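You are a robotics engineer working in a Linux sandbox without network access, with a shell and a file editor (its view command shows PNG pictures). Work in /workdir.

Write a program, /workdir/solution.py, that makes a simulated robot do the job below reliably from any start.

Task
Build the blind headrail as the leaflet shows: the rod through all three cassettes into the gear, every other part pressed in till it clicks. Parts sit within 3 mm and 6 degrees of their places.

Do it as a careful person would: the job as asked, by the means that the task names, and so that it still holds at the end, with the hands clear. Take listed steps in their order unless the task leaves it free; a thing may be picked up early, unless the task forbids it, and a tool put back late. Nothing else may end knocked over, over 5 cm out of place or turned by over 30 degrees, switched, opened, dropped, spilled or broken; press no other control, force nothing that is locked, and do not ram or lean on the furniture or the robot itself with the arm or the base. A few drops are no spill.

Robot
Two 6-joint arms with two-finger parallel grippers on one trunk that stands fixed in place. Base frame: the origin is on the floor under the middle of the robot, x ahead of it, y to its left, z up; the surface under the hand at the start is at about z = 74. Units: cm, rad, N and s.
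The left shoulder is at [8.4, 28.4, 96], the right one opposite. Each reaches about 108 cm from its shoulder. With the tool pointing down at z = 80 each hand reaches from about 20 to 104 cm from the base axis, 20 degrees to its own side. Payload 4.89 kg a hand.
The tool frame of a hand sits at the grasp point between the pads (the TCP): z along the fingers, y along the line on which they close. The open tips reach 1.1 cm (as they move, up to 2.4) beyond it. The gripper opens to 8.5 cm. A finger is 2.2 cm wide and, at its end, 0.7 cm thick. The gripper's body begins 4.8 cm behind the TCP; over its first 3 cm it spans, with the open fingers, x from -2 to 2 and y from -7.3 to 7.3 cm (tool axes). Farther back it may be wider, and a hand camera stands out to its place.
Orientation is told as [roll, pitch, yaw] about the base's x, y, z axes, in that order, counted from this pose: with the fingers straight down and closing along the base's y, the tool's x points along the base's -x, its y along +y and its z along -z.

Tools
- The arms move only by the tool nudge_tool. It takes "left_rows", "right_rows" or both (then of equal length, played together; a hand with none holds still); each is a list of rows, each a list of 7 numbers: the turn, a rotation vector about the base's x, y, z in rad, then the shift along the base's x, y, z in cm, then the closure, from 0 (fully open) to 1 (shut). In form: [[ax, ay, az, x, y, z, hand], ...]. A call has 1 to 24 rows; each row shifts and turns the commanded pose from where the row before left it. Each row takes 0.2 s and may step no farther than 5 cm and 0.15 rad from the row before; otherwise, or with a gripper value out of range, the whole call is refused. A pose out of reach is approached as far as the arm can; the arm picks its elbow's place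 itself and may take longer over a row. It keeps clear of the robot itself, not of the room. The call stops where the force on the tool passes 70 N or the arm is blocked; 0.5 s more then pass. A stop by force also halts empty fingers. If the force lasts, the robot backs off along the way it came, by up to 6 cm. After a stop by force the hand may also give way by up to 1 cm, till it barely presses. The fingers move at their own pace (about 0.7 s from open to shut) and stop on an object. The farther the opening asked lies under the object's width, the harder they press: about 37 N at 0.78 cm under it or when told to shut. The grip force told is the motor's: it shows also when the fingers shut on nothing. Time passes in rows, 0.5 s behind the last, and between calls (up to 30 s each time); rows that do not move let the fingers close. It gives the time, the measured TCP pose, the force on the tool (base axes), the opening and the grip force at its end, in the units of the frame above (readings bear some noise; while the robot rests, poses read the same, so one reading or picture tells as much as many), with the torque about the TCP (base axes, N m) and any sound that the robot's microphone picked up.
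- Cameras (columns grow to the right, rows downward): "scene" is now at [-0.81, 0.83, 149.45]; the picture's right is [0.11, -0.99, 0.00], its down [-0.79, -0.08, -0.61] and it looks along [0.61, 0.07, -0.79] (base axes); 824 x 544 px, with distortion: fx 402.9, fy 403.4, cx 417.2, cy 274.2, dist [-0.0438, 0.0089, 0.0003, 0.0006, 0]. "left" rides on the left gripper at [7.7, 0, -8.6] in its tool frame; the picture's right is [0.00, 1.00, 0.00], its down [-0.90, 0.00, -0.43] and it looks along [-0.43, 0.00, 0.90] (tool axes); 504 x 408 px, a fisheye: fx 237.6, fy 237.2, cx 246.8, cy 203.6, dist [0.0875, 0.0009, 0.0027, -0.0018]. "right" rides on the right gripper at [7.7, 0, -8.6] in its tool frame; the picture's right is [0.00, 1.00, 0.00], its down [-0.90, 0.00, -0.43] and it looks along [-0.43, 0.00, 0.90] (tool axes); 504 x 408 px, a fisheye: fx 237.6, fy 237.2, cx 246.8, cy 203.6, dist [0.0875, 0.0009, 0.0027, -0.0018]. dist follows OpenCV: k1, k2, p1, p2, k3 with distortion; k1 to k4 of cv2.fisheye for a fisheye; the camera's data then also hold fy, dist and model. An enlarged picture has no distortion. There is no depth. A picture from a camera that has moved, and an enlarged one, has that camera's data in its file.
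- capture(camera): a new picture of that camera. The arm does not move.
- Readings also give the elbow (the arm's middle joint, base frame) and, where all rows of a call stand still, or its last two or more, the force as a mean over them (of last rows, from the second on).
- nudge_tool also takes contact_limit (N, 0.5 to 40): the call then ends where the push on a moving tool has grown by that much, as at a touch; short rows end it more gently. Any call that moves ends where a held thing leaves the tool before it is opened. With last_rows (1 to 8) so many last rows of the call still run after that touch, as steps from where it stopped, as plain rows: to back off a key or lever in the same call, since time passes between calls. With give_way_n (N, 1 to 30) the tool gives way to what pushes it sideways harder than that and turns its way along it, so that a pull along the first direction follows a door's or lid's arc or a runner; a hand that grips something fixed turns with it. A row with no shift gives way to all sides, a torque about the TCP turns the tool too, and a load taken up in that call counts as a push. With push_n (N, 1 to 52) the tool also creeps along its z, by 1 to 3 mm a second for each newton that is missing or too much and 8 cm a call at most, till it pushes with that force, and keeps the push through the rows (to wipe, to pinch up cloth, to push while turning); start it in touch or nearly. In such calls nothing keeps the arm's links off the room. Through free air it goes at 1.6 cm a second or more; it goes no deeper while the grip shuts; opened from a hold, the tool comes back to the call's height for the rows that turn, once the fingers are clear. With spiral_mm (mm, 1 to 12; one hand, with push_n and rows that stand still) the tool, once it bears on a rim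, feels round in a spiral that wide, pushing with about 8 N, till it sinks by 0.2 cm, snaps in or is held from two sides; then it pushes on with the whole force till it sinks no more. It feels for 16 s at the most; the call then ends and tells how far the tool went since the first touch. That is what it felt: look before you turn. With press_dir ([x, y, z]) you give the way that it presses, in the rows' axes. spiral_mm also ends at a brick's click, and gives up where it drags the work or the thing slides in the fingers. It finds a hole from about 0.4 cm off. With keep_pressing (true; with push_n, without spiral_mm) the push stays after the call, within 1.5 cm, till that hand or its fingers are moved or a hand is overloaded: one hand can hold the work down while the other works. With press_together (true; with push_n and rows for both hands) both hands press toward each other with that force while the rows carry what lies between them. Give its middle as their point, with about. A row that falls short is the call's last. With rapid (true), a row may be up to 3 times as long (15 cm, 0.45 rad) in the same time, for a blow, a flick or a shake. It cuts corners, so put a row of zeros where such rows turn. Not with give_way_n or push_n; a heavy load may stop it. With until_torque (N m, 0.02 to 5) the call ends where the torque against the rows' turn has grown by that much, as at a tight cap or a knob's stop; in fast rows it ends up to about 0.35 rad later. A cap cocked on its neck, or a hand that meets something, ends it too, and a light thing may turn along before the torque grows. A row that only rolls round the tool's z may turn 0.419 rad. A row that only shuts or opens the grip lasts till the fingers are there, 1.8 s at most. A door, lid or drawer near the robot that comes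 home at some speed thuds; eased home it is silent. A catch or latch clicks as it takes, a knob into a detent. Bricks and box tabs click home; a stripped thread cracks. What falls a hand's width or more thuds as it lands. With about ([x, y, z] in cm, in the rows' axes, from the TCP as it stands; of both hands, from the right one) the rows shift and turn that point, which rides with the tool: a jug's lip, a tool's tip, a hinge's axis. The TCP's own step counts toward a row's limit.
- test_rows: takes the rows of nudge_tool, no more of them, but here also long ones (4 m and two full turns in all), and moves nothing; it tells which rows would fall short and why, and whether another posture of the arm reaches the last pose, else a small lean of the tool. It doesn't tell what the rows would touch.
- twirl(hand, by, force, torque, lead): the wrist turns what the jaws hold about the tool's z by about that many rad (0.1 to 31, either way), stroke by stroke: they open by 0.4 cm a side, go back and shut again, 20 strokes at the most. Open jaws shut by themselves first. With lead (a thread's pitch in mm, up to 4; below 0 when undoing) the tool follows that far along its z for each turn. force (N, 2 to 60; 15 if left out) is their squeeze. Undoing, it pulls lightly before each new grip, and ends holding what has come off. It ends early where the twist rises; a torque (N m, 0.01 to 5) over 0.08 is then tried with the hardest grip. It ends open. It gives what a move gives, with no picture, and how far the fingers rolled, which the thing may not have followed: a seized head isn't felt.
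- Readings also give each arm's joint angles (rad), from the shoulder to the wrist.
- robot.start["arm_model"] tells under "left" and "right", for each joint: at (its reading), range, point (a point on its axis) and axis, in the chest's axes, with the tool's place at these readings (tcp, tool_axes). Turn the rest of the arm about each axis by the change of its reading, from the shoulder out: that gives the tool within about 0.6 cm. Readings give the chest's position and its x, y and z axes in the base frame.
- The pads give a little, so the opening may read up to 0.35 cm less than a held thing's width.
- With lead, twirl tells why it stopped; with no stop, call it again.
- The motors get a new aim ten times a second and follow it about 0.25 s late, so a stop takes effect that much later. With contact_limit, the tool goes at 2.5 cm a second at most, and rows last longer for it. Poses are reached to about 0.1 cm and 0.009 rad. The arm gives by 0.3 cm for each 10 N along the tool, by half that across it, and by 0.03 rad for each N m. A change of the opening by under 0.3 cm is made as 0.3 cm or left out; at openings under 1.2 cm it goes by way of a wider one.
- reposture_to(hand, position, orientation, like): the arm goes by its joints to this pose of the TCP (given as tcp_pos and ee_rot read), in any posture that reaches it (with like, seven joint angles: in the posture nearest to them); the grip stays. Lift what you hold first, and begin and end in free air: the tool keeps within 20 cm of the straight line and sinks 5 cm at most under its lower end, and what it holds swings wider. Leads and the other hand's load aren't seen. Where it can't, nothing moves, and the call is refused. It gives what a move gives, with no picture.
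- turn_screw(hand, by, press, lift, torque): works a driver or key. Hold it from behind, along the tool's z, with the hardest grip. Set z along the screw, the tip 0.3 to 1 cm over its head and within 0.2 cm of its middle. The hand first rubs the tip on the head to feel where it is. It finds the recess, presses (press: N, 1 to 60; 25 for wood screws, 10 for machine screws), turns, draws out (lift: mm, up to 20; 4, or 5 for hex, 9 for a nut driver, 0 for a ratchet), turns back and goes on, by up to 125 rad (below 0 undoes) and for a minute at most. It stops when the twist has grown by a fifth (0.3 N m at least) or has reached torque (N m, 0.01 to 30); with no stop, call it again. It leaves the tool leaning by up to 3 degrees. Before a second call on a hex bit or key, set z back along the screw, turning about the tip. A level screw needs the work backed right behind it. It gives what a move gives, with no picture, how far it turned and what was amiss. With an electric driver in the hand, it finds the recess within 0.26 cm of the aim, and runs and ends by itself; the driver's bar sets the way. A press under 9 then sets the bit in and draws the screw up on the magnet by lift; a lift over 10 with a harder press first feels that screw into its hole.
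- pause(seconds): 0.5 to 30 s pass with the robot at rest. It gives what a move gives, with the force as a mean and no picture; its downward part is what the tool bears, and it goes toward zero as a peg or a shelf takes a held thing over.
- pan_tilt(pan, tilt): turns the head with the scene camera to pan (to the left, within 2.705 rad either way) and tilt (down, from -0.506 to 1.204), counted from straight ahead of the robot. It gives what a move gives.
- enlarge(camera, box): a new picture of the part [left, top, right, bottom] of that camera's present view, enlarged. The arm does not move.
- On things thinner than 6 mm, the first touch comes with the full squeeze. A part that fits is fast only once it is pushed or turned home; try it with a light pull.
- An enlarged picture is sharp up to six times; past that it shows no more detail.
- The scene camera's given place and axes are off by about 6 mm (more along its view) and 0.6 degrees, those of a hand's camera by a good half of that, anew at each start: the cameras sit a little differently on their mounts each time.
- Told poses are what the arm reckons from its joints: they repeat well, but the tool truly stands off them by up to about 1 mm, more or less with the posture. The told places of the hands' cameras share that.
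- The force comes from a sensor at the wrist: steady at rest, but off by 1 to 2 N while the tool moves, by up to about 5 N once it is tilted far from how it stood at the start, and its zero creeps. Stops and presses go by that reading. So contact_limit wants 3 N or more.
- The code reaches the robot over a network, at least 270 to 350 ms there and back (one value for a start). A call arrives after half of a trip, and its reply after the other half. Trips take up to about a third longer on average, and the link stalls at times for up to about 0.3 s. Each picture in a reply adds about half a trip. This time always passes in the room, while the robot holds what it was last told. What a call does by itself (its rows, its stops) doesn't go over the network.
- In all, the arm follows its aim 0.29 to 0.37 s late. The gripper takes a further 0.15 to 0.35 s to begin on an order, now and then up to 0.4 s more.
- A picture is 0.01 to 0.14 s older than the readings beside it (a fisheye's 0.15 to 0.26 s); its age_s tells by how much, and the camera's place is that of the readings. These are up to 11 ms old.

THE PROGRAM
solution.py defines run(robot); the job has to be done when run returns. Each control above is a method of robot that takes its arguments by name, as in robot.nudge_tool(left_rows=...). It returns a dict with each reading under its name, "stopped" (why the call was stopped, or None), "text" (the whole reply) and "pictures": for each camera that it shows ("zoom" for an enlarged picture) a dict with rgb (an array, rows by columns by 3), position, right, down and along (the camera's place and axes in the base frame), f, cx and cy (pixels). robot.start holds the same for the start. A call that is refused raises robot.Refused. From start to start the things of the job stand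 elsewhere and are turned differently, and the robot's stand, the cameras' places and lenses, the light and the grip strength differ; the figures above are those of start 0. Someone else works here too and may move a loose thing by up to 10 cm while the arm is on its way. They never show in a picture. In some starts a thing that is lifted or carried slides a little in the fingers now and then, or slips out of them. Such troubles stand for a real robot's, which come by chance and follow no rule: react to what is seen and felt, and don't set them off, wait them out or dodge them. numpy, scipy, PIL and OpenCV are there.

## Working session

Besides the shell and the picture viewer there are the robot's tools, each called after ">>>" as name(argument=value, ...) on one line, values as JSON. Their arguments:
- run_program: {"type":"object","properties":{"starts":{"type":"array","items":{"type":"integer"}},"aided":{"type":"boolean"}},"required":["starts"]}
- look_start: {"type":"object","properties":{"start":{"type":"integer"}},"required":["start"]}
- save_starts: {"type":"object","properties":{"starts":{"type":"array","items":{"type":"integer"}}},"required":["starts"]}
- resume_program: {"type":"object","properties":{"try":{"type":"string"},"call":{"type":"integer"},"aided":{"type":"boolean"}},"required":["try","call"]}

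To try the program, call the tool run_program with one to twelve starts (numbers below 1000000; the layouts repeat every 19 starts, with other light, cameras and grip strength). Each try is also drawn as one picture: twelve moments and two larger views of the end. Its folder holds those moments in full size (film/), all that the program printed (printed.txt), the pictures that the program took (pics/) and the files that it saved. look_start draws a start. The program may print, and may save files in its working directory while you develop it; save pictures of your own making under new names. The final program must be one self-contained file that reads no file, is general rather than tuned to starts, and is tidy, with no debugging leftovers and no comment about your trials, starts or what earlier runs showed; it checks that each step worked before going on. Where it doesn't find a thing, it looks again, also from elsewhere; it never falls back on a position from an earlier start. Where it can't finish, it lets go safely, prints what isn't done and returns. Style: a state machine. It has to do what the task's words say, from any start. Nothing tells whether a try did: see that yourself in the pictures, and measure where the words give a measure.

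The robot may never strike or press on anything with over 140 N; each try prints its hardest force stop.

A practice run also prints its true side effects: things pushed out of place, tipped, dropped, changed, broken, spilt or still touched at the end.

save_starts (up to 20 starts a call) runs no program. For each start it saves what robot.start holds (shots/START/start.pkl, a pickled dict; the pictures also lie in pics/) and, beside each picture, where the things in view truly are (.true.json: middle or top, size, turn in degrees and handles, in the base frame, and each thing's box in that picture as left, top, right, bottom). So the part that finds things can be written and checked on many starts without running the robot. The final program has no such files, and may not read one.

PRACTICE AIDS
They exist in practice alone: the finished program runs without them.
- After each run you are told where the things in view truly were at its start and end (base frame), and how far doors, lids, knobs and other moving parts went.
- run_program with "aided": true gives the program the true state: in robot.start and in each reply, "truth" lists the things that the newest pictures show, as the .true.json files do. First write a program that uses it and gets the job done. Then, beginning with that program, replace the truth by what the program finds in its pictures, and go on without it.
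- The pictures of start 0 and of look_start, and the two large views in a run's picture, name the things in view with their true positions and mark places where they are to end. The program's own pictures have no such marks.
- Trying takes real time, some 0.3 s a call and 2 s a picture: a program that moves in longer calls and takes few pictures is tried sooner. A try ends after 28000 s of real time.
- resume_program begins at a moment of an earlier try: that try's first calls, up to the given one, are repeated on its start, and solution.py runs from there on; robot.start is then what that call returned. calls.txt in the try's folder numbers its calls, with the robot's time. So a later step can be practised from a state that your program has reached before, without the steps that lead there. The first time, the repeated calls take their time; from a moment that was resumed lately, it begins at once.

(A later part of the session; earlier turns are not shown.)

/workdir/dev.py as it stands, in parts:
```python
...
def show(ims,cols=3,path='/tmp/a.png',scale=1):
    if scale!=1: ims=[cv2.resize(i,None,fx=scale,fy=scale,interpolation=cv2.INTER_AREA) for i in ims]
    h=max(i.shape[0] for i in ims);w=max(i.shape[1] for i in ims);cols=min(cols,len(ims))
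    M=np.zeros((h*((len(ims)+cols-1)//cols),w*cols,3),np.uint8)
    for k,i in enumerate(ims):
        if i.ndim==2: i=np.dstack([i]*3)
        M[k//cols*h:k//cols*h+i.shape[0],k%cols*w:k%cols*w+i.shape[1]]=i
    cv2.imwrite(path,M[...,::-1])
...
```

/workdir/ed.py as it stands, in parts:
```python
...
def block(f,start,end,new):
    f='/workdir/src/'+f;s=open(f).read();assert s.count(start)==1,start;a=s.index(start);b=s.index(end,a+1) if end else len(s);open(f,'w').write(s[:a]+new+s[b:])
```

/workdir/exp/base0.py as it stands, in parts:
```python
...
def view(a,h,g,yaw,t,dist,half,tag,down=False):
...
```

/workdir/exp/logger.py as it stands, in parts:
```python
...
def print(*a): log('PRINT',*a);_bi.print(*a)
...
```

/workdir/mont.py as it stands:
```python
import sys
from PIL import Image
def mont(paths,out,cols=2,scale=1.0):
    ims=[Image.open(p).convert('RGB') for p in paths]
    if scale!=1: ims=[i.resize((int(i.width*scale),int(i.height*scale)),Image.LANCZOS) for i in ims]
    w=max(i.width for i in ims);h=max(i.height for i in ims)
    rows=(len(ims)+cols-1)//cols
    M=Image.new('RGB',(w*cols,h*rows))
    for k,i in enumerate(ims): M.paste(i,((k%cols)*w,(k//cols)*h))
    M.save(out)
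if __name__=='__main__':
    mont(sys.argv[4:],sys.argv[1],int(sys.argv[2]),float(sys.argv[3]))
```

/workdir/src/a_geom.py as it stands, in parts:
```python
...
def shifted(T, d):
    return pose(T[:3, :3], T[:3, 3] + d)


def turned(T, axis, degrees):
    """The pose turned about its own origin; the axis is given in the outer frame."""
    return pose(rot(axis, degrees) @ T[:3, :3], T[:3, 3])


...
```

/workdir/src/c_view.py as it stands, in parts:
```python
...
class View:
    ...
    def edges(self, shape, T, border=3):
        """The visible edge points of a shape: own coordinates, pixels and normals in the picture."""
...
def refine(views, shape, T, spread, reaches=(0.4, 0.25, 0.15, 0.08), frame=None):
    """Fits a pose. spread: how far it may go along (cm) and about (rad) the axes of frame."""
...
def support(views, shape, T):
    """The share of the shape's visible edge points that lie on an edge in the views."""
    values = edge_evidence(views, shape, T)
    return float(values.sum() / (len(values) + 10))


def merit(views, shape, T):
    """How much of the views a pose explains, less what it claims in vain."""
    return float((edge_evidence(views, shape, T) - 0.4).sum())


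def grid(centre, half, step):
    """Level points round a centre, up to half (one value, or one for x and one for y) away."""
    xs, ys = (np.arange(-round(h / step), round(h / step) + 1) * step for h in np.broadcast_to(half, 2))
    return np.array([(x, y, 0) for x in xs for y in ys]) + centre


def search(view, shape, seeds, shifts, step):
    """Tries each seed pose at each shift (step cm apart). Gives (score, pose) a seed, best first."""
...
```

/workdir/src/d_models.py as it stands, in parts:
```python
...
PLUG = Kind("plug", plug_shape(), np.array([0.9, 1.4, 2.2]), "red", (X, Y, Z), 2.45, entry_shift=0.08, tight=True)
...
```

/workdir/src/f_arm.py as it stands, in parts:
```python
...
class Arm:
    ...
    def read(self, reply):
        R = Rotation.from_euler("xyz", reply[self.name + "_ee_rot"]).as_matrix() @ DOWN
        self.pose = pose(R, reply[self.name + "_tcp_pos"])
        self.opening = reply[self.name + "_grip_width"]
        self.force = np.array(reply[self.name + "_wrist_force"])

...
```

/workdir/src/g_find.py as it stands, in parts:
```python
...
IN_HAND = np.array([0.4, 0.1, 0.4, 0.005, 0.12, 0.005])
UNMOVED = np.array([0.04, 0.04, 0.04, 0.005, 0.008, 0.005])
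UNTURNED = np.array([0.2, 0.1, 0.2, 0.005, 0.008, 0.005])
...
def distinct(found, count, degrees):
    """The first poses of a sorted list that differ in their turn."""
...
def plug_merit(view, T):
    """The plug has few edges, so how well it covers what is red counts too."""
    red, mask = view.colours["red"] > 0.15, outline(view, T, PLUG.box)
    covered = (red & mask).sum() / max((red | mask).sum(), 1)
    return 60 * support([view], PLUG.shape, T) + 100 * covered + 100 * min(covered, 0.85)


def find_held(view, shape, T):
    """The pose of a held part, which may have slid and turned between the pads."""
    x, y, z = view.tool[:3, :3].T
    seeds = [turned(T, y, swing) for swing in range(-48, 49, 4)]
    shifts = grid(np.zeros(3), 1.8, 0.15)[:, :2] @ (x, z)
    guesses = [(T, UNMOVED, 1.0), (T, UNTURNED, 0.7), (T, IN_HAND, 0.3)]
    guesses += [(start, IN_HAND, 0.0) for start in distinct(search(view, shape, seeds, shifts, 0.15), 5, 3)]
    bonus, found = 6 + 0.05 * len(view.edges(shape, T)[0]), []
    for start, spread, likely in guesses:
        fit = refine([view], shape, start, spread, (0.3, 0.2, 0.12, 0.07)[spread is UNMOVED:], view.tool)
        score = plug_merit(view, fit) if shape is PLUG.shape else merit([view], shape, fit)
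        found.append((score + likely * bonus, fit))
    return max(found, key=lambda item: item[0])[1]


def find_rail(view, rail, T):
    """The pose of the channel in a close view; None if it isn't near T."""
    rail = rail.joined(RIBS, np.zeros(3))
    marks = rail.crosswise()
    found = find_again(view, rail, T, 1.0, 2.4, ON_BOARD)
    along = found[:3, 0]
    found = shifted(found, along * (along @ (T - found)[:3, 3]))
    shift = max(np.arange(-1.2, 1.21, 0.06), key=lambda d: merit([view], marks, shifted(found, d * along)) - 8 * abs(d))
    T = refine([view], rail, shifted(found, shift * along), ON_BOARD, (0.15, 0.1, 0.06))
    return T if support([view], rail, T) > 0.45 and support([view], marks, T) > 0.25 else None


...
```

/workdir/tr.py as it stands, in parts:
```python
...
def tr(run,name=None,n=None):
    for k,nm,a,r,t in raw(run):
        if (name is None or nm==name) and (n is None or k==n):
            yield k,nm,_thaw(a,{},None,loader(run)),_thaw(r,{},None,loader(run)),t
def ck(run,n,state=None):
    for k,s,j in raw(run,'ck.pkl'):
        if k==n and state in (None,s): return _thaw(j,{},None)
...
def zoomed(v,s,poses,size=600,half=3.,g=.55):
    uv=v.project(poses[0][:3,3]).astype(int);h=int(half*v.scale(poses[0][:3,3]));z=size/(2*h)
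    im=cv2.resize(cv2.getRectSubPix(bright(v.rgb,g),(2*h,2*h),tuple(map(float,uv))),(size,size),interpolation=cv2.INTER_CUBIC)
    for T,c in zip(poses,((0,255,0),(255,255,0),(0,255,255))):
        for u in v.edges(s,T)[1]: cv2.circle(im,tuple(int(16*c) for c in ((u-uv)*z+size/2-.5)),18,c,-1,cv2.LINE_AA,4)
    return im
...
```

```bash
cd /workdir && cat ed.py tr.py dev.py; grep -v '^   \[' runs/021_start5/out.txt | cut -c1-170 | tail -32; grep 'test ' runs/021_start5/out.txt | cut -c1-200 | tail -5
```

```text
def sub(f,a,b,n=1):
    f='/workdir/src/'+f;s=open(f).read();assert s.count(a)>=1,(f,a);assert n==0 or s.count(a)==1,('many',a);open(f,'w').write(s.replace(a,b))
def block(f,start,end,new):
    f='/workdir/src/'+f;s=open(f).read();assert s.count(start)==1,start;a=s.index(start);b=s.index(end,a+1) if end else len(s);open(f,'w').write(s[:a]+new+s[b:])
# dev: load traces.  tr(run) -> list of (n,name,args,result,truth) with views rebuilt
exec(open('/workdir/dev.py').read())
import pickle as _pk
class Logged: pass
exec(open('/workdir/exp/thaw.py').read())
def picfile(run,n):
    d='/workdir/runs/%s'%run
    if run not in _PICS:
        ns=[int(l.split(']')[0][4:]) for l in open(d+'/out.txt') if l.startswith('   [') and '] enlarge' in l]
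        fs=sorted(glob.glob(d+'/pics/*zoom.png'),key=lambda f:int(os.path.basename(f).split('_')[0]))
        _PICS[run]=dict(zip(ns[::-1],fs[::-1]))
    return _PICS[run][n]
_PICS={}
def loader(run):
    def load(o):
        _,n,told,P,f,c,bl,tool=o
        pic=dict(rgb=cv2.imread(picfile(run,n))[...,::-1].copy(),right=told[:3,0],down=told[:3,1],along=told[:3,2],position=told[:3,3],f=f,cx=c[0]+.5,cy=c[1]+.5)
        v=View(pic,np.eye(4),bl);v.pose=P;v.tool=tool;v.n=n;return v
    return load
def raw(run,name='trace.pkl'):
    f=open('/workdir/runs/%s/%s'%(run,name),'rb')
    while True:
        try: yield _pk.load(f)
        except (EOFError,_pk.UnpicklingError): return
def tr(run,name=None,n=None):
    for k,nm,a,r,t in raw(run):
        if (name is None or nm==name) and (n is None or k==n):
            yield k,nm,_thaw(a,{},None,loader(run)),_thaw(r,{},None,loader(run)),t
def ck(run,n,state=None):
    for k,s,j in raw(run,'ck.pkl'):
        if k==n and state in (None,s): return _thaw(j,{},None)
def bright(rgb,g=0.7): return ((np.asarray(rgb,np.float32)/255)**g*255).astype(np.uint8)
def zoomed(v,s,poses,size=600,half=3.,g=.55):
    uv=v.project(poses[0][:3,3]).astype(int);h=int(half*v.scale(poses[0][:3,3]));z=size/(2*h)
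    im=cv2.resize(cv2.getRectSubPix(bright(v.rgb,g),(2*h,2*h),tuple(map(float,uv))),(size,size),interpolation=cv2.INTER_CUBIC)
    for T,c in zip(poses,((0,255,0),(255,255,0),(0,255,255))):
        for u in v.edges(s,T)[1]: cv2.circle(im,tuple(int(16*c) for c in ((u-uv)*z+size/2-.5)),18,c,-1,cv2.LINE_AA,4)
    return im
def kind_of(s): return min(KINDS,key=lambda k:abs(np.subtract(k.shape.solid[0],s.solid[0])).sum())
import glob,pickle,json,os
_src=''.join(open(f).read() for f in sorted(glob.glob('/workdir/src/[a-y]_*.py')))
exec(compile(_src,'src','exec'))
np.set_printoptions(precision=3,suppress=True,linewidth=170)
def draw(view,items,gain=None):
    im=view.rgb.astype(np.float32)
    if gain is None: gain=min(3,110/max(im.mean(),1))
    im=np.clip(im*gain,0,255).astype(np.uint8).copy()
    for k,(shape,T) in enumerate(items):
        _,uv,_=view.edges(shape,T)
        for u in uv: cv2.circle(im,(int(round(u[0]*16)),int(round(u[1]*16))),14,[(255,0,0),(0,255,0),(255,255,0),(255,0,255)][k%4],-1,cv2.LINE_AA,4)
    return im
def show(ims,cols=3,path='/tmp/a.png',scale=1):
    if scale!=1: ims=[cv2.resize(i,None,fx=scale,fy=scale,interpolation=cv2.INTER_AREA) for i in ims]
    h=max(i.shape[0] for i in ims);w=max(i.shape[1] for i in ims);cols=min(cols,len(ims))
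    M=np.zeros((h*((len(ims)+cols-1)//cols),w*cols,3),np.uint8)
    for k,i in enumerate(ims):
        if i.ndim==2: i=np.dstack([i]*3)
        M[k//cols*h:k//cols*h+i.shape[0],k%cols*w:k%cols*w+i.shape[1]]=i
    cv2.imwrite(path,M[...,::-1])
def fitdims(V,build,q,T,sig,n=4,reach=(.2,.15,.1,.06)):
    """joint fit of dims and pose; shape must keep its sample count"""
    q0=np.array(q,float);q=q0.copy()
    for it in range(n):
        s=build(q);T=refine(V,s,T,[.3,.3,.3,.1,.1,.1],reaches=(reach[it],)*2)
        ms=[match(v,s,T,reach[it]) for v in V];ms=[m for m in ms if m]
        base=s.samples[:,:3]
        idx=[]
        for m in ms:
            i=np.array([np.argmin(np.abs(np.linalg.norm(base-p,axis=1)-s.samples[:,12])) for p in m.points]);idx.append((i,m.points-base[i]))
        def res(x):
            S=build(x[6:],s).samples[:,:3];r=[]
            for m,(i,o) in zip(ms,idx):
                m.points=S[i]+o;r.append(m.misses(T@twist(x[:6]))*np.sqrt(m.weights))
            return np.concatenate(r+[(x[6:]-q0)/sig])
        r=least_squares(res,np.r_[np.zeros(6),q],loss='cauchy',x_scale=.05);q=r.x[6:];T=T@twist(r.x[:6])
        print(q,np.median(np.abs(r.fun)))
    return q,T
class FixShape(Shape):
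    def line(self,a,b,fa,fb=None,radius=0.):
        a,b=np.array(a,float),np.array(b,float);n=14
        self.add(a+(np.arange(n)[:,None]+.5)/n*(b-a),unit(b-a),fa,fa if fb is None else fb,radius)
    def circle(self,c,n,r):
        sp=self.spacing;self.spacing=6.3*r/30;Shape.circle(self,c,n,r);self.spacing=sp
== RECOVER call 599 t 892.0 real 1019 plug [ 41.9  -24.3   75.18] x[-0.2   0.    0.98] z[-0.95 -0.24 -0.19]
== SURVEY call 599 t 892.0 real 1019 plug [ 41.9  -24.3   75.18] x[-0.2   0.    0.98] z[-0.95 -0.24 -0.19]
== CHOOSE call 606 t 892.0 real 1027 plug [ 41.9  -24.3   75.18] x[-0.2   0.    0.98] z[-0.95 -0.24 -0.19]
== INSPECT call 606 t 892.0 real 1027 plug [ 41.9  -24.3   75.18] x[-0.2   0.    0.98] z[-0.95 -0.24 -0.19]
  > find_near 0.3s plug [0.83, 0.82, 0.65]
  > way_up 0.0s plug sure 12 sup 0.82 [ 41.89 -24.32  75.22] x[-0.19  0.    0.98] z[-0.95 -0.24 -0.19] TRUE d=[-0.01  0.08 -0.08] yaw -180.0 tilt 101
  > find_near 0.3s plug [0.84, 0.84, 0.84, 0.84]
  > way_up 0.0s plug sure 24 sup 0.89 [ 41.87 -24.32  75.23] x[-0.19  0.    0.98] z[-0.95 -0.24 -0.19] TRUE d=[-0.03  0.08 -0.07] yaw -180.0 tilt 101
== PICK call 612 t 968.9 real 1035 plug [ 41.87 -24.32  75.23] x[-0.19  0.    0.98] z[-0.95 -0.24 -0.19]
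PRINT PICK: the hand can't get at the plug
== RECOVER call 742 t 973.5 real 1124 plug [ 41.87 -24.32  75.23] x[-0.19  0.    0.98] z[-0.95 -0.24 -0.19]
== SURVEY call 742 t 973.5 real 1124 plug [ 41.87 -24.32  75.23] x[-0.19  0.    0.98] z[-0.95 -0.24 -0.19]
== CHOOSE call 749 t 973.5 real 1133 plug [ 41.87 -24.32  75.23] x[-0.19  0.    0.98] z[-0.95 -0.24 -0.19]
== INSPECT call 749 t 973.5 real 1133 plug [ 41.87 -24.32  75.23] x[-0.19  0.    0.98] z[-0.95 -0.24 -0.19]
  > find_near 0.2s plug [0.83, 0.82, 0.64]
  > way_up 0.0s plug sure 12 sup 0.82 [ 41.88 -24.3   75.21] x[-0.2   0.    0.98] z[-0.95 -0.25 -0.19] TRUE d=[-0.02  0.1  -0.09] yaw -180.0 tilt 101
  > find_near 0.2s plug [0.85, 0.85, 0.83, 0.83]
  > way_up 0.0s plug sure 36 sup 0.87 [ 41.89 -24.31  75.2 ] x[-0.2   0.    0.98] z[-0.95 -0.24 -0.19] TRUE d=[-0.01  0.09 -0.1 ] yaw -180.0 tilt 101
== PICK call 755 t 1050.2 real 1140 plug [ 41.89 -24.31  75.2 ] x[-0.2   0.    0.98] z[-0.95 -0.24 -0.19]
PRINT PICK: the hand can't get at the plug
== RECOVER call 893 t 1054.6 real 1232 plug [ 41.89 -24.31  75.2 ] x[-0.2   0.    0.98] z[-0.95 -0.24 -0.19]
== SURVEY call 893 t 1054.6 real 1232 plug [ 41.89 -24.31  75.2 ] x[-0.2   0.    0.98] z[-0.95 -0.24 -0.19]
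== CHOOSE call 900 t 1054.6 real 1240 plug [ 41.89 -24.31  75.2 ] x[-0.2   0.    0.98] z[-0.95 -0.24 -0.19]
== INSPECT call 900 t 1054.6 real 1240 plug [ 41.89 -24.31  75.2 ] x[-0.2   0.    0.98] z[-0.95 -0.24 -0.19]
  > find_near 0.2s plug [0.84, 0.83, 0.64]
  > way_up 0.0s plug sure 10 sup 0.83 [ 41.88 -24.31  75.22] x[-0.19  0.    0.98] z[-0.95 -0.24 -0.19] TRUE d=[-0.02  0.09 -0.08] yaw -180.0 tilt 101
  > find_near 0.2s plug [0.89, 0.85, 0.84, 0.84]
  > way_up 0.0s plug sure 26 sup 0.90 [ 41.88 -24.32  75.22] x[-0.2   0.    0.98] z[-0.95 -0.24 -0.19] TRUE d=[-0.02  0.08 -0.08] yaw -180.0 tilt 101
== PICK call 906 t 1136.0 real 1246 plug [ 41.88 -24.32  75.22] x[-0.2   0.    0.98] z[-0.95 -0.24 -0.19]
PRINT PICK: the hand can't get at the plug
== RECOVER call 1052 t 1140.7 real 1342 plug [ 41.88 -24.32  75.22] x[-0.2   0.    0.98] z[-0.95 -0.24 -0.19]
END real 1342 t 1140.7 calls 1052
   [1048] test left hand would fall short: row 22, 23, 24 (row 22: the arm would meet the other arm; short by 1.3 cm and 0.0 rad; no clear posture reaches the last pose from h
   [1049] test left hand would fall short: row 22, 23, 24 (row 22: the arm would meet the other arm; short by 4.4 cm and 0.0 rad; no clear posture reaches the last pose from h
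   [1050] test left hand would fall short: row 22, 23, 24 (row 22: the arm would meet the other arm; short by 1.4 cm and 0.0 rad; no clear posture reaches the last pose from h
   [1051] test left hand would fall short: row 23, 24 (row 23: the arm would meet the other arm; short by 7.4 cm and 0.0 rad; no clear posture reaches the last pose from here;
   [1052] test left hand would fall short: row 22, 23, 24 (row 22: the arm would meet the other arm; short by 3.1 cm and 0.0 rad; no clear posture reaches the last pose from h
```

```bash
cd /workdir && grep -n -A45 '^== INSERT call 59' runs/021_start6/out.txt | cut -c1-200 | head -70; nproc; free -g
```

```text
733:== INSERT call 599 t 1081.5 real 1111 clip [82.4  10.19 74.8 ] x[-0.42  0.91  0.  ] z[-0. -0.  1.]
734-   [601] t=1084.5 l 9  [61.6, -7.31, 83.99] [0.0, 0.0, -1.573] F [-0.8, 0.0, -0.6] w 3.94  
735-   [602] enlarge left 
736-  > find_held 0.1s clip sup 0.63 moved [-0.06  0.01 -0.12] 0.0deg TRUE d=[ 0.09  0.12 -0.04] yaw -90.0 tilt 0
737-   [603] enlarge left 
738-  > find_rail 0.4s sup 0.81 marks 0.56 moved [-0.2   0.01  0.04] -0.11deg TRUE d=[-0.03  0.11  0.04] yaw -90.0 tilt 0
739-   [604] t=1088.2 l 6 6 [61.4, -7.32, 81.56] [0.0, 0.0, -1.573] F [-0.8, -0.1, -0.4] w 3.94  
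740-   [605] enlarge left 
741-  > find_held 0.1s clip sup 0.68 moved [-0.66 -0.06  0.74] 6.5deg TRUE d=[ 0.01 -0.53 -0.77] yaw -90.0 tilt 0
742-   [606] enlarge left 
743-  > find_rail 0.4s sup 0.81 marks 0.71 moved [-0.05 -0.06  0.05] 0.02deg TRUE d=[-0.08  0.05  0.05] yaw -90.0 tilt 0
744-   [607] t=1092.9 l 11 4 [61.43, -6.83, 82.05] [-0.002, 0.112, -1.573] F [-1.1, -0.8, -1.8] w 3.94  
745-   [608] t=1094.8 l 5 4 [61.43, -6.95, 81.71] [0.0, 0.11, -1.573] F [-1.2, -0.1, -1.2] w 3.94  
746-   [609] t=1097.5 l 9 4 [61.45, -6.97, 80.75] [0.0, 0.11, -1.571] F [-1.0, 0.0, -0.6] w 3.94  
747-== LOWER call 609 t 1097.5 real 1130 clip [61.31 -8.03 79.03] x[ 0.    0.99 -0.11] z[0.   0.11 0.99]
748-   [610] t=1100.8 l 12 6 [61.45, -6.94, 79.65] [0.0, 0.11, -1.571] F [-1.1, -0.3, -1.3] w 3.94  
749-   [611] t=1102.7 l 3  [61.45, -6.94, 79.64] [0.0, 0.11, -1.571] F [-1.1, -0.1, -1.2] w 5.13  
750-   [612] t=1105.0 l 7  [61.41, -6.93, 85.15] [0.0, 0.11, -1.571] F [-1.3, -0.2, -1.1] w 5.13  
751-== PRESS call 612 t 1105.0 real 1137 clip [61.4  -7.39 77.1 ] x[ 0.  1. -0.] z[-0.  0.  1.]
752-   [613] enlarge left 
753-  > find_rail 0.4s sup 0.84 marks 0.65 moved [0.02 0.05 0.08] -0.28deg TRUE d=[0.04 0.1  0.08] yaw -90.0 tilt 0
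754-   [614] enlarge left 
755-  > find_held 0.2s clip sup 0.83 moved [ 0.54 -0.01 -0.05] 6.1deg TRUE d=[-0.02  0.13  0.04] yaw -90.0 tilt 6
756-  > seating [-0.53 -0.01  0.11] [-0.   6.1  0. ] clicked False TRUE [-0.5   0.    0.15] tilt 6
757-   [615] t=1108.9 l 3  [61.41, -6.93, 85.14] [0.0, 0.11, -1.571] F [-1.3, -0.2, -0.9] w 0.0  
758-   [616] t=1111.4 l 8 4 [61.45, -7.35, 81.9] [-0.002, -0.002, -1.58] F [-1.2, -0.4, -0.2] w 0.0  
759-   [617] t=1114.6 l 13 5 [61.45, -7.33, 80.82] [-0.002, -0.002, -1.578] F [-0.2, -0.4, -0.3] w 0.0 CONTACT 
760-   [618] t=1116.1 l 3  [61.45, -7.33, 80.8] [0.0, 0.0, -1.578] F [-1.5, 0.3, 3.0] w 0.0  
761-   [619] t=1117.5 l 3  [61.45, -7.34, 80.78] [0.0, 0.002, -1.578] F [-2.9, 1.4, 9.4] w 0.0  
762-   [620] t=1119.0 l 3  [61.46, -7.36, 80.75] [0.0, 0.002, -1.578] F [-3.9, 1.9, 13.8] w 0.0  
763-   [621] t=1120.5 l 3  [61.46, -7.37, 80.75] [0.003, 0.004, -1.578] F [-2.6, 2.2, 17.6] w 0.0  
764-   [622] t=1122.0 l 3  [61.46, -7.36, 80.74] [0.005, 0.002, -1.578] F [-3.1, 0.1, 21.1] w 0.0  
765-   [623] t=1123.5 l 3  [61.46, -7.37, 80.73] [0.005, 0.004, -1.578] F [-4.7, 1.0, 27.3] w 0.0  
766-   [624] t=1125.0 l 3  [61.47, -7.37, 80.73] [0.007, 0.003, -1.578] F [-5.4, 1.4, 31.4] w 0.0  
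767-   [625] t=1126.5 l 3  [61.46, -7.38, 80.73] [0.01, 0.005, -1.578] F [-4.3, 1.7, 34.7] w 0.0  
768-   [626] t=1128.0 l 3  [61.47, -7.38, 80.72] [0.012, 0.003, -1.578] F [-5.4, 0.2, 40.7] w 0.0  
769-   [627] t=1129.5 l 3  [61.46, -7.38, 80.72] [0.015, 0.003, -1.578] F [-3.9, 0.1, 44.1] w 0.0  
770-   [628] t=1131.0 l 3  [61.46, -7.38, 80.71] [0.019, 0.005, -1.578] F [-2.7, 0.4, 49.8] w 0.0  
771-   [629] t=1132.6 l 3  [61.46, -7.39, 80.71] [0.02, 0.007, -1.578] F [-3.5, 0.9, 53.7] w 0.0  
772-   [630] t=1134.1 l 3  [61.46, -7.39, 80.7] [0.021, 0.007, -1.578] F [-4.7, 1.7, 58.0] w 0.0  
773-   [631] t=1136.6 l 8  [61.11, -7.21, 80.82] [0.0, -0.002, -1.579] F [-0.5, 0.3, 0.4] w 0.0  
774-   [632] t=1138.5 l 5  [61.08, -7.18, 82.35] [-0.002, -0.002, -1.578] F [-0.4, -0.2, -1.0] w 0.0  
775-   [633] t=1140.0 l 3  [61.43, -7.4, 85.31] [-0.002, -0.002, -1.579] F [-0.4, 0.1, -0.9] w 5.71  
776-   [634] enlarge left 
777-  > find_rail 0.4s sup 0.85 marks 0.68 moved [-0.14  0.03  0.03] -0.15deg TRUE d=[-0.    0.12  0.04] yaw -91.0 tilt 0
778-   [635] enlarge left 
2
               total        used        free      shared  buff/cache   available
Mem:               3           0           3           0           0           3
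Swap:              0           0           0
```

```bash
cd /workdir && cat > /tmp/v1.py <<'E'
exec(open('/workdir/tr.py').read())
ims=[]
for n in (602,605,668):
  for k,nm,a,r,t in tr('021_start6','find_held',n):
    v,s,T=a
    print(k,[ (round(merit([v],s,p),1),round(support([v],s,p),2),len(v.edges(s,p)[0])) for p in (T,r,refine([v],s,T,UNMOVED,(.2,.12,.07),v.tool))])
    ims.append(zoomed(v,s,[T,r],600,3.2))
show(ims,3)
E
python3 /tmp/v1.py
```

```text
602 [(-13.4, 0.26, 115), (31.9, 0.63, 113), (-13.2, 0.26, 115)]
605 [(26.7, 0.58, 113), (41.2, 0.68, 121), (25.7, 0.58, 113)]
668 [(20.7, 0.54, 113), (39.4, 0.67, 122), (27.1, 0.59, 113)]
```

View /tmp/a.png

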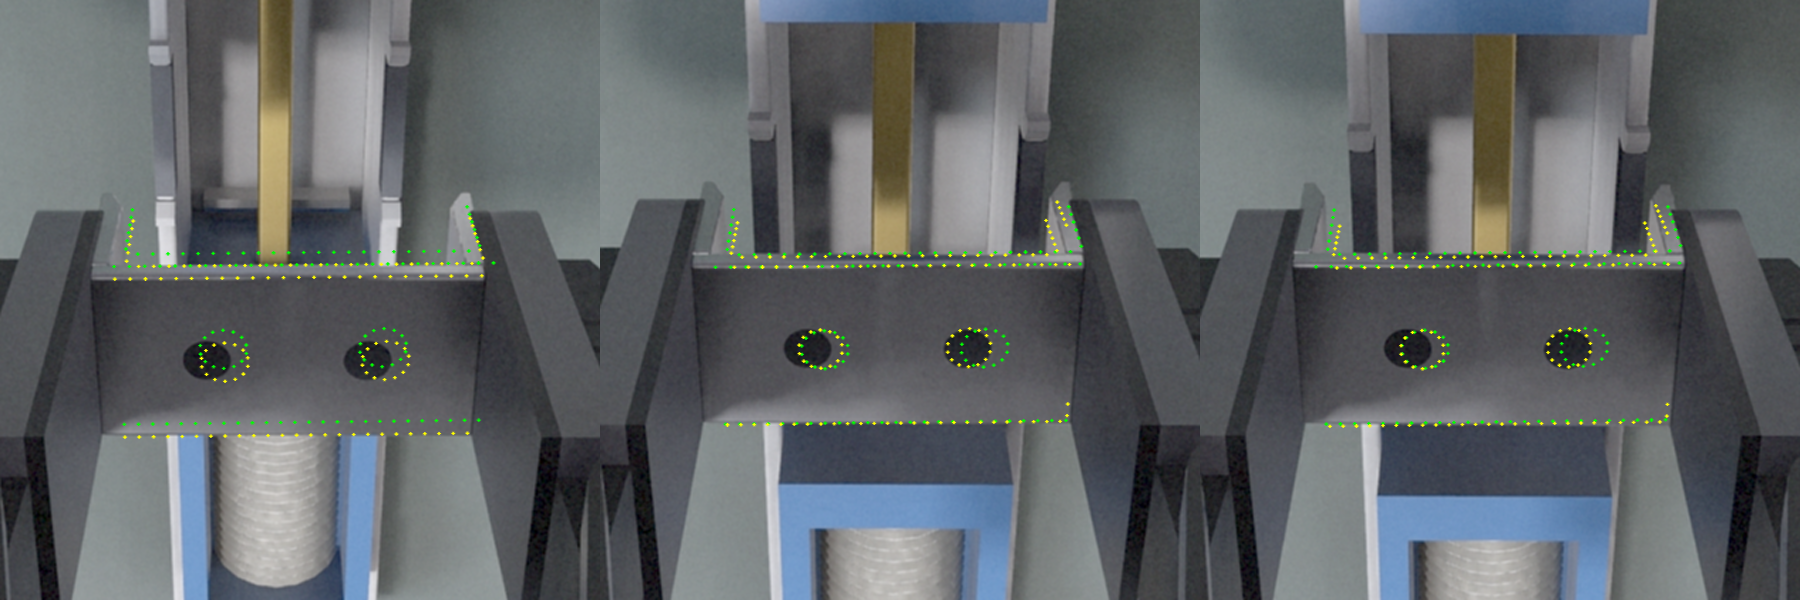

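```bash
cd /workdir && cat /tmp/t12.py; ls runs | tail -20; python3 /tmp/t12.py h $(ls runs | grep -E '^02[01]_') 2>&1 | tail -30
```

```text
exec(open('/workdir/tr.py').read())
import sys
def true(t,name,T): return min((x for x in t if name in x['name']),key=lambda c:np.linalg.norm(c['centre']-T[:3,3]),default=None)
for run in sorted(os.path.basename(d) for p in sys.argv[2:] for d in glob.glob('/workdir/runs/%s*'%p)):
  if 'h' in sys.argv[1]:
    E=[]
    for k,nm,(v,s,T),r,t in tr(run,'find_held'):
        kd=kind_of(s);tt=true(t,kd.name,r)
        if tt is None: continue
        R=find_held(v,kd.shape,T);d=R[:3,3]-tt['centre']
        e=(np.linalg.norm(d),abs(angle(R[:3,2],Z)-tt['tilt']));E.append(e)
        if e[0]>.25 or e[1]>3: print(' ',run,k,kd.name,d,'tilt %.1f true %s prior %.1f'%(angle(R[:3,2],Z),tt['tilt'],angle(T[:3,2],Z)),T[:3,3]-tt['centre'],'sup %.2f'%support([v],kd.shape,R))
    print(run,len(E),'median',np.median(E,0),'max',np.max(E,0))
  if 'c' in sys.argv[1]:
    print(run,end=' ')
    for k,nm,(V,kd,T),r,t in tr(run,'way_up'):
        if kd is PLUG:
            T=refine(V,PLUG.shape,T,LOOSE,(.12,.08));tt=true(t,'plug',T)
            if T[:3,2]@r[0][:3,2]<0: T=T@pose(rot(X,180))
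            print('(%d) %.0f[%.0f]'%(len(V),chamfer_evidence(V,T),chamfer_evidence(V[-1:],T)),end=' ')
    print()
011_start1
012_start1
013_start1
014_start1
015_start1
016_start1
017_start1
018_start1
019_start1
020_start0
020_start2
020_start3
021_start0
021_start10
021_start4
021_start5
021_start6
021_start7
021_start8
021_start9
numpy/_core/_methods.py:144: RuntimeWarning: invalid value encountered in scalar divide
  ret = ret.dtype.type(ret / rcount)
020_start0 26 median [0.081 0.217] max [0.238 1.781]
020_start2 33 median [0.084 0.225] max [0.13  1.253]
020_start3 33 median [0.095 0.208] max [0.229 1.365]
021_start0 33 median [0.068 0.27 ] max [0.212 1.858]
021_start10 34 median [0.105 0.238] max [0.206 0.729]
021_start4 32 median [0.121 0.183] max [0.186 0.987]
  021_start5 100 gear [-0.252 -0.406  0.202] tilt 0.3 true 0 prior 0.3 [-0.273 -0.397  0.234] sup 0.56
021_start5 22 median [0.129 0.202] max [0.519 0.948]
  021_start6 96 gear [0.228 0.12  0.024] tilt 0.1 true 1 prior 0.3 [0.184 0.091 0.016] sup 0.79
  021_start6 549 clip [ 0.154  0.251 -0.224] tilt 2.1 true 2 prior 0.3 [ 0.05   0.066 -0.122] sup 0.75
  021_start6 552 clip [ 0.234  0.153 -0.004] tilt 1.0 true 1 prior 0.0 [ 0.193  0.304 -0.218] sup 0.85
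  021_start6 605 clip [ 0.013 -0.535 -0.774] tilt 6.3 true 0 prior 0.1 [ 0.079  0.128 -0.03 ] sup 0.68
  021_start6 668 clip [-0.07  -0.689 -0.83 ] tilt 7.4 true 1 prior 0.1 [-0.004  0.045 -0.018] sup 0.67
  021_start6 731 clip [-0.15  -0.036 -0.241] tilt 0.2 true 2 prior 0.3 [-0.152 -0.03  -0.241] sup 0.78
  021_start6 750 clip [-0.121 -0.369 -0.479] tilt 5.5 true 1 prior 0.1 [-0.022 -0.031 -0.27 ] sup 0.71
021_start6 46 median [0.152 0.251] max [1.081 6.435]
021_start7 15 median [0.077 0.169] max [0.157 0.89 ]
Traceback (most recent call last):
  File "/tmp/t12.py", line 13, in <module>
    print(run,len(E),'median',np.median(E,0),'max',np.max(E,0))
                                                   ~~~~~~^^^^^
ValueError: zero-size array to reduction operation maximum which has no identity
```

```bash
cd /workdir && python3 - <<'E'
exec(open('ed.py').read())
block('g_find.py','def find_held(view','def find_rail','''def find_held(view, shape, T):
    """The pose of a held part, which may have slid and turned between the pads."""
    x, y, z = view.tool[:3, :3].T
    seeds = [turned(T, y, swing) for swing in range(-48, 49, 4)]
    slides = grid(np.zeros(3), 1.8, 0.15)[:, :2] @ (x, z)
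    guesses = [(shifted(T, aside * y), spread, likely) for aside in (0, -0.15, 0.15)
               for spread, likely in ((UNMOVED, 1.0), (UNTURNED, 0.7), (IN_HAND, 0.3))]
    slid = search(view, shape, seeds, np.vstack([slides + aside * y for aside in (0, -0.15, 0.15)]), 0.15)
    guesses += [(start, IN_HAND, 0.0) for start in distinct(slid, 5, 3)]
    bonus, found = 6 + 0.05 * len(view.edges(shape, T)[0]), []
    for start, spread, likely in guesses:
        fit = refine([view], shape, start, spread, (0.3, 0.2, 0.12, 0.07)[spread is UNMOVED:], view.tool)
        score = plug_merit(view, fit) if shape is PLUG.shape else merit([view], shape, fit)
        found.append((score + likely * bonus, fit))
    return max(found, key=lambda item: item[0])[1]


''')
E
sed -i 's/    print(run,len(E)/    if E: print(run,len(E)/' /tmp/t12.py; time python3 /tmp/t12.py h 020 021 2>&1 | tail -30
```

```text
020_start0 26 median [0.081 0.222] max [0.238 1.781]
020_start2 33 median [0.085 0.225] max [0.13  1.253]
020_start3 33 median [0.093 0.196] max [0.229 1.365]
021_start0 33 median [0.068 0.27 ] max [0.212 1.858]
021_start10 34 median [0.107 0.246] max [0.206 0.729]
021_start4 32 median [0.121 0.183] max [0.186 0.987]
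  021_start5 100 gear [-0.252 -0.406  0.202] tilt 0.3 true 0 prior 0.3 [-0.273 -0.397  0.234] sup 0.56
021_start5 22 median [0.132 0.207] max [0.519 0.948]
  021_start6 96 gear [0.228 0.12  0.024] tilt 0.1 true 1 prior 0.3 [0.184 0.091 0.016] sup 0.79
  021_start6 552 clip [ 0.234  0.153 -0.004] tilt 1.0 true 1 prior 0.0 [ 0.193  0.304 -0.218] sup 0.85
  021_start6 731 clip [-0.15  -0.036 -0.241] tilt 0.2 true 2 prior 0.3 [-0.152 -0.03  -0.241] sup 0.78
021_start6 46 median [0.151 0.278] max [0.286 1.777]
021_start7 15 median [0.077 0.169] max [0.157 0.89 ]
021_start9 33 median [0.097 0.247] max [0.193 0.86 ]
real	1m24.020s
user	1m12.611s
sys	0m0.597s
```

```bash
cd /workdir && grep -n -B14 -A14 'left the tool' runs/021_start7/out.txt | cut -c1-230 | head -60; for r in 021_start9 021_start6 021_start0 020_start2 020_start3 021_start4 021_start10; do echo $r; grep -B3 'left the tool' runs/$r/out.txt | cut -c1-200; done
```

```text
203-   [174] enlarge right 
204-  > find_rail 0.2s sup 0.91 marks 0.37 moved [ 0.01 -0.01  0.02] -0.01deg TRUE d=[-0.13  0.05  0.02] yaw -90.0 tilt 0
205-   [175] enlarge right 
206-  > find_held 0.1s cassette sup 0.75 moved [-0.   -0.01 -0.06] 0.2deg TRUE d=[-0.03  0.06 -0.07] yaw 90.0 tilt 0
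207-  > seating [-0.    0.01  0.06] [-0.1  0.1 -0.1] clicked False TRUE [-0.    0.    0.15] tilt 0
208-   [176] t=332.2 r 3  [61.24, 14.37, 86.33] [-0.004, 0.003, 1.566] F [0.2, 1.0, -0.6] w 2.0  
209-   [177] t=334.9 r 8 4 [61.25, 14.38, 83.03] [-0.004, 0.003, 1.566] F [0.8, -0.2, 0.9] w 2.0  
210-   [178] t=338.2 r 13 5 [61.28, 14.42, 81.87] [-0.002, 0.003, 1.566] F [0.5, 0.0, 1.8] w 2.0 CONTACT 
211-   [179] t=339.9 r 3  [61.28, 14.42, 81.87] [-0.004, 0.002, 1.566] F [0.0, -0.5, 4.7] w 2.0  
212-   [180] t=341.6 r 3  [61.29, 14.44, 81.86] [-0.004, 0.002, 1.567] F [-1.0, -1.4, 10.4] w 2.0  
213-   [181] t=343.2 r 3  [61.29, 14.43, 81.85] [-0.003, 0.0, 1.567] F [-1.6, -0.3, 14.4] w 2.05  
214-   [182] t=344.9 r 3  [61.27, 14.42, 81.84] [-0.007, 0.0, 1.567] F [-0.1, -0.3, 17.5] w 2.0  
215-   [183] t=346.5 r 3  [61.27, 14.41, 81.82] [-0.007, -0.004, 1.569] F [-1.2, -1.5, 22.8] w 2.05  
216-   [184] t=349.0 r 3  [61.02, 14.41, 81.76] [-0.011, -0.002, 1.57] F [-6.9, -2.0, 25.1] w 1.17  ['heard: snap']
217:   [185] t=351.0 r 4  [61.17, 14.35, 81.76] [0.002, -0.004, 1.57] F [0.4, 0.0, 0.0] w 1.8 stopped in row 4 (right hand): the held thing left the tool; the commanded pose is now the measured one 
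218-   [186] t=353.0 r 5  [61.18, 14.31, 83.31] [0.002, -0.004, 1.57] F [0.4, 0.8, -0.3] w 2.05  
219-   [187] t=354.9 r 4  [61.23, 14.32, 86.29] [0.0, 0.002, 1.566] F [-0.3, 0.1, -0.8] w 4.64  
220-   [188] enlarge right 
221-  > find_rail 0.2s sup 0.91 marks 0.39 moved [ 0.19  0.03 -0.01] -0.39deg TRUE d=[-0.14 -0.02 -0.01] yaw -90.0 tilt 0
222-   [189] enlarge right 
223-  > find_held 0.1s cassette sup 0.71 moved [ 0.02  0.01 -0.02] 0.1deg TRUE d=[ 0.01 -0.04 -0.04] yaw 90.0 tilt 0
224-  > seating [ 0.02 -0.01  0.02] [-0.   0.1 -0. ] clicked True TRUE [-0.    0.    0.05] tilt 0
225-== SURVEY call 189 t 354.9 real 386 cassette 
226-   [191] t=361.9 r 21  [42.03, -47.04, 104.05] [0.001, 0.002, -0.002] F [1.1, 0.4, -0.2] w 4.64  
227-   [192] enlarge scene 
228-   [193] enlarge scene 
229-   [194] enlarge scene 
230-   [195] enlarge scene 
231-   [196] enlarge scene 
--
241-   [203] t=376.3 r 15  [42.35, -7.04, 84.27] [0.0, -0.347, -1.41] F [-0.4, -0.2, -1.3] w 4.64  
242-   [204] enlarge right 
243-  > find_near 0.3s cassette [0.61, 0.59, 0.58, 0.58]
244-  > way_up 0.0s cassette sure 68 sup 0.80 [ 42.83 -10.27  76.04] x[0.56 0.82 0.12] z[-0.8   0.57 -0.19] TRUE d=[0.03 0.03 0.04] yaw -124.0 tilt 100
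245-== PICK call 204 t 376.3 real 403 cassette [ 42.83 -10.27  76.04] x[0.56 0.82 0.12] z[-0.8   0.57 -0.19]
246-   [206] t=380.7 r 10  [37.9, -7.64, 80.98] [0.173, -0.843, -0.731] F [-0.9, -0.6, -1.2] w 4.64  
247-   [207] t=382.8 r 3  [37.9, -7.64, 80.98] [0.173, -0.843, -0.733] F [-0.7, -0.6, -1.0] w 7.04  
248-   [208] enlarge right 
249-  > find_again 0.0s cassette sup 0.93 moved [0.   0.04 0.  ] 1.1deg TRUE d=[0.03 0.08 0.04] yaw -124.0 tilt 100
250-   [209] t=385.6 r 6 6 [39.66, -8.44, 79.41] [0.181, -0.824, -0.74] F [-1.0, -0.2, -0.7] w 7.04  
251-   [210] t=388.7 r 10 6 [41.86, -9.72, 76.96] [0.181, -0.824, -0.74] F [-1.1, -0.7, -0.7] w 7.04  
252-   [211] t=391.6 r 3  [41.85, -9.71, 76.97] [0.181, -0.826, -0.74] F [-0.9, -0.6, -0.5] w 5.19  
253-   [212] t=394.3 r 8  [41.84, -9.71, 83.54] [0.181, -0.826, -0.74] F [-0.8, -0.6, -2.9] w 5.19  
254-== SET_DOWN call 212 t 394.3 real 415 cassette [ 42.83 -10.22  76.04] x[0.57 0.82 0.12] z[-0.8   0.58 -0.17]
255:   [214] t=398.4 r 16  [48.63, -23.49, 82.96] [-0.101, 0.744, -0.103] F [1.4, 2.3, 3.1] w 2.79 stopped in row 14 (right hand): the held thing left the tool; the commanded pose is now the measured one 
256:PRINT SET_DOWN: the right hand was stopped on its way: stopped in row 14 (right hand): the held thing left the tool; the commanded pose is now the measured one
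257-== RECOVER call 214 t 398.4 real 421 cassette [ 42.83 -10.22  76.04] x[0.57 0.82 0.12] z[-0.8   0.58 -0.17]
258-   [215] t=401.1 r 8  [48.62, -23.48, 87.92] [-0.103, 0.743, -0.105] F [1.9, 2.1, 1.5] w 0.0  ['heard: thud']
259-== PUT_BACK call 215 t 401.1 real 423 cassette [ 42.83 -10.22  76.04] x[0.57 0.82 0.12] z[-0.8   0.58 -0.17]
260-   [217] t=405.5 r 15  [41.88, -9.74, 83.61] [0.183, -0.822, -0.74] F [-0.2, -0.6, -1.7] w 0.0  
261-   [218] t=411.4 r 24 3 [41.91, -9.79, 77.64] [0.182, -0.822, -0.738] F [-1.3, -0.7, -0.9] w 0.0  
262-   [219] t=413.6 r 10 3 [41.88, -9.77, 76.44] [0.18, -0.824, -0.738] F [-1.0, -0.3, -0.5] w 0.0 CONTACT 
263-   [220] t=415.7 r 3  [41.89, -9.71, 76.55] [0.183, -0.824, -0.74] F [-0.7, -0.1, 1.5] w 1.17  
264-   [221] t=418.1 r 7  [38.0, -7.69, 80.47] [0.182, -0.823, -0.738] F [-0.5, -0.9, -1.8] w 1.21  
265-== SURVEY call 221 t 418.1 real 438 cassette [ 42.83 -10.22  76.04] x[0.57 0.82 0.12] z[-0.8   0.58 -0.17]
266-   [223] t=422.6 r 15  [41.99, -47.01, 103.95] [-0.002, -0.004, 0.0] F [0.3, 0.5, -0.4] w 1.21  
267-   [224] enlarge scene 
268-   [225] enlarge scene 
269-   [226] enlarge scene 
270-   [227] enlarge scene 
021_start9
   [87] t=158.1 l 6 6 [66.23, 8.96, 84.3] [-0.002, -0.002, 0.012] F [-0.2, 0.1, -0.1] w 4.61  
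   [88] t=161.1 l 10 6 [66.26, 8.96, 80.77] [-0.002, -0.002, 0.012] F [-0.5, -0.3, 0.9] w 4.61  
   [89] t=163.3 l 3  [66.26, 8.96, 80.77] [0.0, -0.002, 0.012] F [-0.3, -0.2, 1.2] w 2.84  
   [90] t=165.2 l 8  [66.28, 8.95, 85.68] [-0.002, -0.002, 0.012] F [-0.7, 0.2, 0.3] w 0.0 stopped in row 6 (left hand): the held thing left the tool; the commanded pose is now the measured one 
PRINT PICK: the left hand was stopped: stopped in row 6 (left hand): the held thing left the tool; the commanded pose is now the measured one
--
   [115] t=211.8 l 3  [66.4, 8.25, 80.8] [0.001, -0.002, -0.492] F [-0.6, -0.3, 1.1] w 2.81  
   [116] t=214.4 l 8  [66.4, 8.26, 87.25] [0.001, -0.002, -0.492] F [-0.5, 0.3, -1.0] w 2.81  
== INSERT call 116 t 214.4 real 237 gear [67.41  7.73 77.18] x[-0.88  0.47 -0.  ] z[-0.  0.  1.]
   [118] t=218.1 l 18  [59.45, 16.29, 87.26] [0.0, 0.002, 0.935] F [-0.2, -0.7, 0.5] w 0.0 stopped in row 12 (left hand): the held thing left the tool; the commanded pose is now the measured one 
PRINT INSERT: the left hand was stopped on its way: stopped in row 12 (left hand): the held thing left the tool; the commanded pose is now the measured one
--
   [306] t=557.8 r 3  [56.24, 3.26, 81.86] [-0.007, -0.003, 1.576] F [-2.1, -2.0, 18.8] w 2.05  
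   [307] t=559.5 r 3  [56.23, 3.25, 81.82] [-0.005, -0.007, 1.576] F [-3.4, -1.5, 24.6] w 2.09  
   [308] t=561.8 r 3  [56.18, 3.26, 81.75] [-0.003, 0.0, 1.576] F [-4.8, -1.2, 29.3] w 1.94  ['heard: snap']
   [309] t=563.5 r 4  [56.11, 3.16, 81.8] [0.0, 0.0, 1.576] F [-0.1, 0.4, 0.5] w 1.69 stopped in row 4 (right hand): the held thing left the tool; the commanded pose is now the measured one 
021_start6
021_start0
   [251] t=458.1 r 3  [56.57, 8.35, 81.87] [-0.003, 0.0, 1.567] F [-2.1, -2.0, 25.0] w 2.05  
   [252] t=459.7 r 3  [56.59, 8.36, 81.84] [-0.003, 0.0, 1.567] F [-3.0, -2.6, 29.2] w 2.08  
   [253] t=461.9 r 3  [56.61, 8.31, 81.7] [-0.012, -0.004, 1.565] F [-0.7, -3.1, 30.9] w 2.21  ['heard: snap']
   [254] t=463.6 r 5  [56.4, 8.22, 81.8] [-0.002, 0.004, 1.566] F [0.6, -0.2, 0.6] w 1.75 stopped in row 5 (right hand): the held thing left the tool; the commanded pose is now the measured one 
--
   [341] t=631.9 r 3  [56.4, -2.94, 81.85] [0.005, 0.004, -1.578] F [-2.7, -1.6, 27.1] w 2.05  
   [342] t=633.5 r 3  [56.42, -2.94, 81.85] [0.005, 0.004, -1.578] F [-3.8, -1.8, 31.4] w 2.08  
   [343] t=635.7 r 3  [56.28, -2.95, 81.77] [0.005, 0.002, -1.576] F [-5.6, -2.6, 33.9] w 1.82  ['heard: snap']
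   [344] t=637.5 r 5  [56.24, -3.06, 81.85] [0.007, 0.004, -1.578] F [0.1, 0.2, 0.1] w 1.88 stopped in row 5 (right hand): the held thing left the tool; the commanded pose is now the measured one 
020_start2
020_start3
021_start4
   [179] t=324.4 l 3  [56.34, 24.23, 81.81] [0.0, -0.002, 1.571] F [-2.7, 0.6, 21.7] w 2.05  
   [180] t=326.0 l 3  [56.36, 24.25, 81.83] [0.0, -0.002, 1.571] F [-3.5, 0.7, 26.5] w 2.05  
   [181] t=328.2 l 3  [56.35, 24.25, 81.75] [-0.001, -0.002, 1.571] F [-5.8, 1.2, 31.4] w 1.76  ['heard: snap']
   [182] t=329.8 l 4  [56.16, 24.25, 81.76] [-0.001, 0.0, 1.571] F [-0.9, 0.0, 0.3] w 1.81 stopped in row 4 (left hand): the held thing left the tool; the commanded pose is now the measured one 
--
   [249] t=453.2 l 3  [56.25, 13.06, 81.82] [-0.007, 0.001, 1.572] F [-3.8, -0.4, 21.0] w 2.08  
   [250] t=454.8 l 3  [56.24, 13.08, 81.8] [-0.009, 0.001, 1.572] F [-4.5, -0.3, 25.7] w 2.08  
   [251] t=457.0 l 3  [56.2, 13.1, 81.71] [-0.01, 0.002, 1.572] F [-6.2, 3.0, 31.2] w 2.08  ['heard: snap']
   [252] t=458.7 l 4  [56.12, 13.07, 81.73] [-0.005, 0.0, 1.572] F [0.1, -0.3, 0.8] w 2.27 stopped in row 4 (left hand): the held thing left the tool; the commanded pose is now the measured one 
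021_start10
```

```bash
cd /workdir && ls runs/021_start7 runs/021_start7/film; cat runs/021_start7/printed.txt | tail -5; python3 - <<'E'
exec(open('/workdir/tr.py').read())
j=ck('021_start7',212,'SET_DOWN');print(j.bench.board, j.bench.channel, [(p.kind.name,p.place) for p in j.bench.loose])
E
sed -n 212,216p runs/021_start7/calls.txt | cut -c1-1500
```

```text
runs/021_start7:
calls.txt
ck.pkl
film
film.png
out.txt
pics
printed.txt
solution.py
trace.pkl

runs/021_start7/film:
00_0s.png
01_20s.png
02_59s.png
03_81s.png
04_145s.png
05_184s.png
06_258s.png
07_321s.png
08_445s.png
09_554s.png
10_721s.png
11_789s.png
SET_DOWN: the right hand was stopped on its way: stopped in row 14 (right hand): the held thing left the tool; the commanded pose is now the measured one
SWEEP: the cassette doesn't show anywhere
SWEEP: the cassette doesn't show anywhere
SWEEP: the cassette doesn't show anywhere
SWEEP: the cassette doesn't show anywhere
[[-0.003  1.    -0.    60.323]
 [-1.    -0.003  0.    -2.998]
 [ 0.     0.     1.    74.902]
 [ 0.     0.     0.     1.   ]] [[-0.014  1.     0.    61.36 ]
 [-1.    -0.014  0.     3.182]
 [ 0.     0.     1.    74.902]
 [ 0.     0.     0.     1.   ]] [('cassette', array([ 57.469, -31.614,  76.306])), ('plug', array([41.049, -1.665, 74.901])), ('clip', array([56.923, 25.111, 75.704])), ('clip', array([71.917, 35.67 , 75.703]))]
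212 394.3 s nudge_tool
213 394.7 s test_rows
214 398.4 s nudge_tool
215 401.1 s nudge_tool
216 401.4 s test_rows
```

```bash
cd /workdir && python3 mont.py /tmp/a.png 2 1 runs/021_start7/film/07_321s.png runs/021_start7/film/08_445s.png
```

```text
(no output)
```

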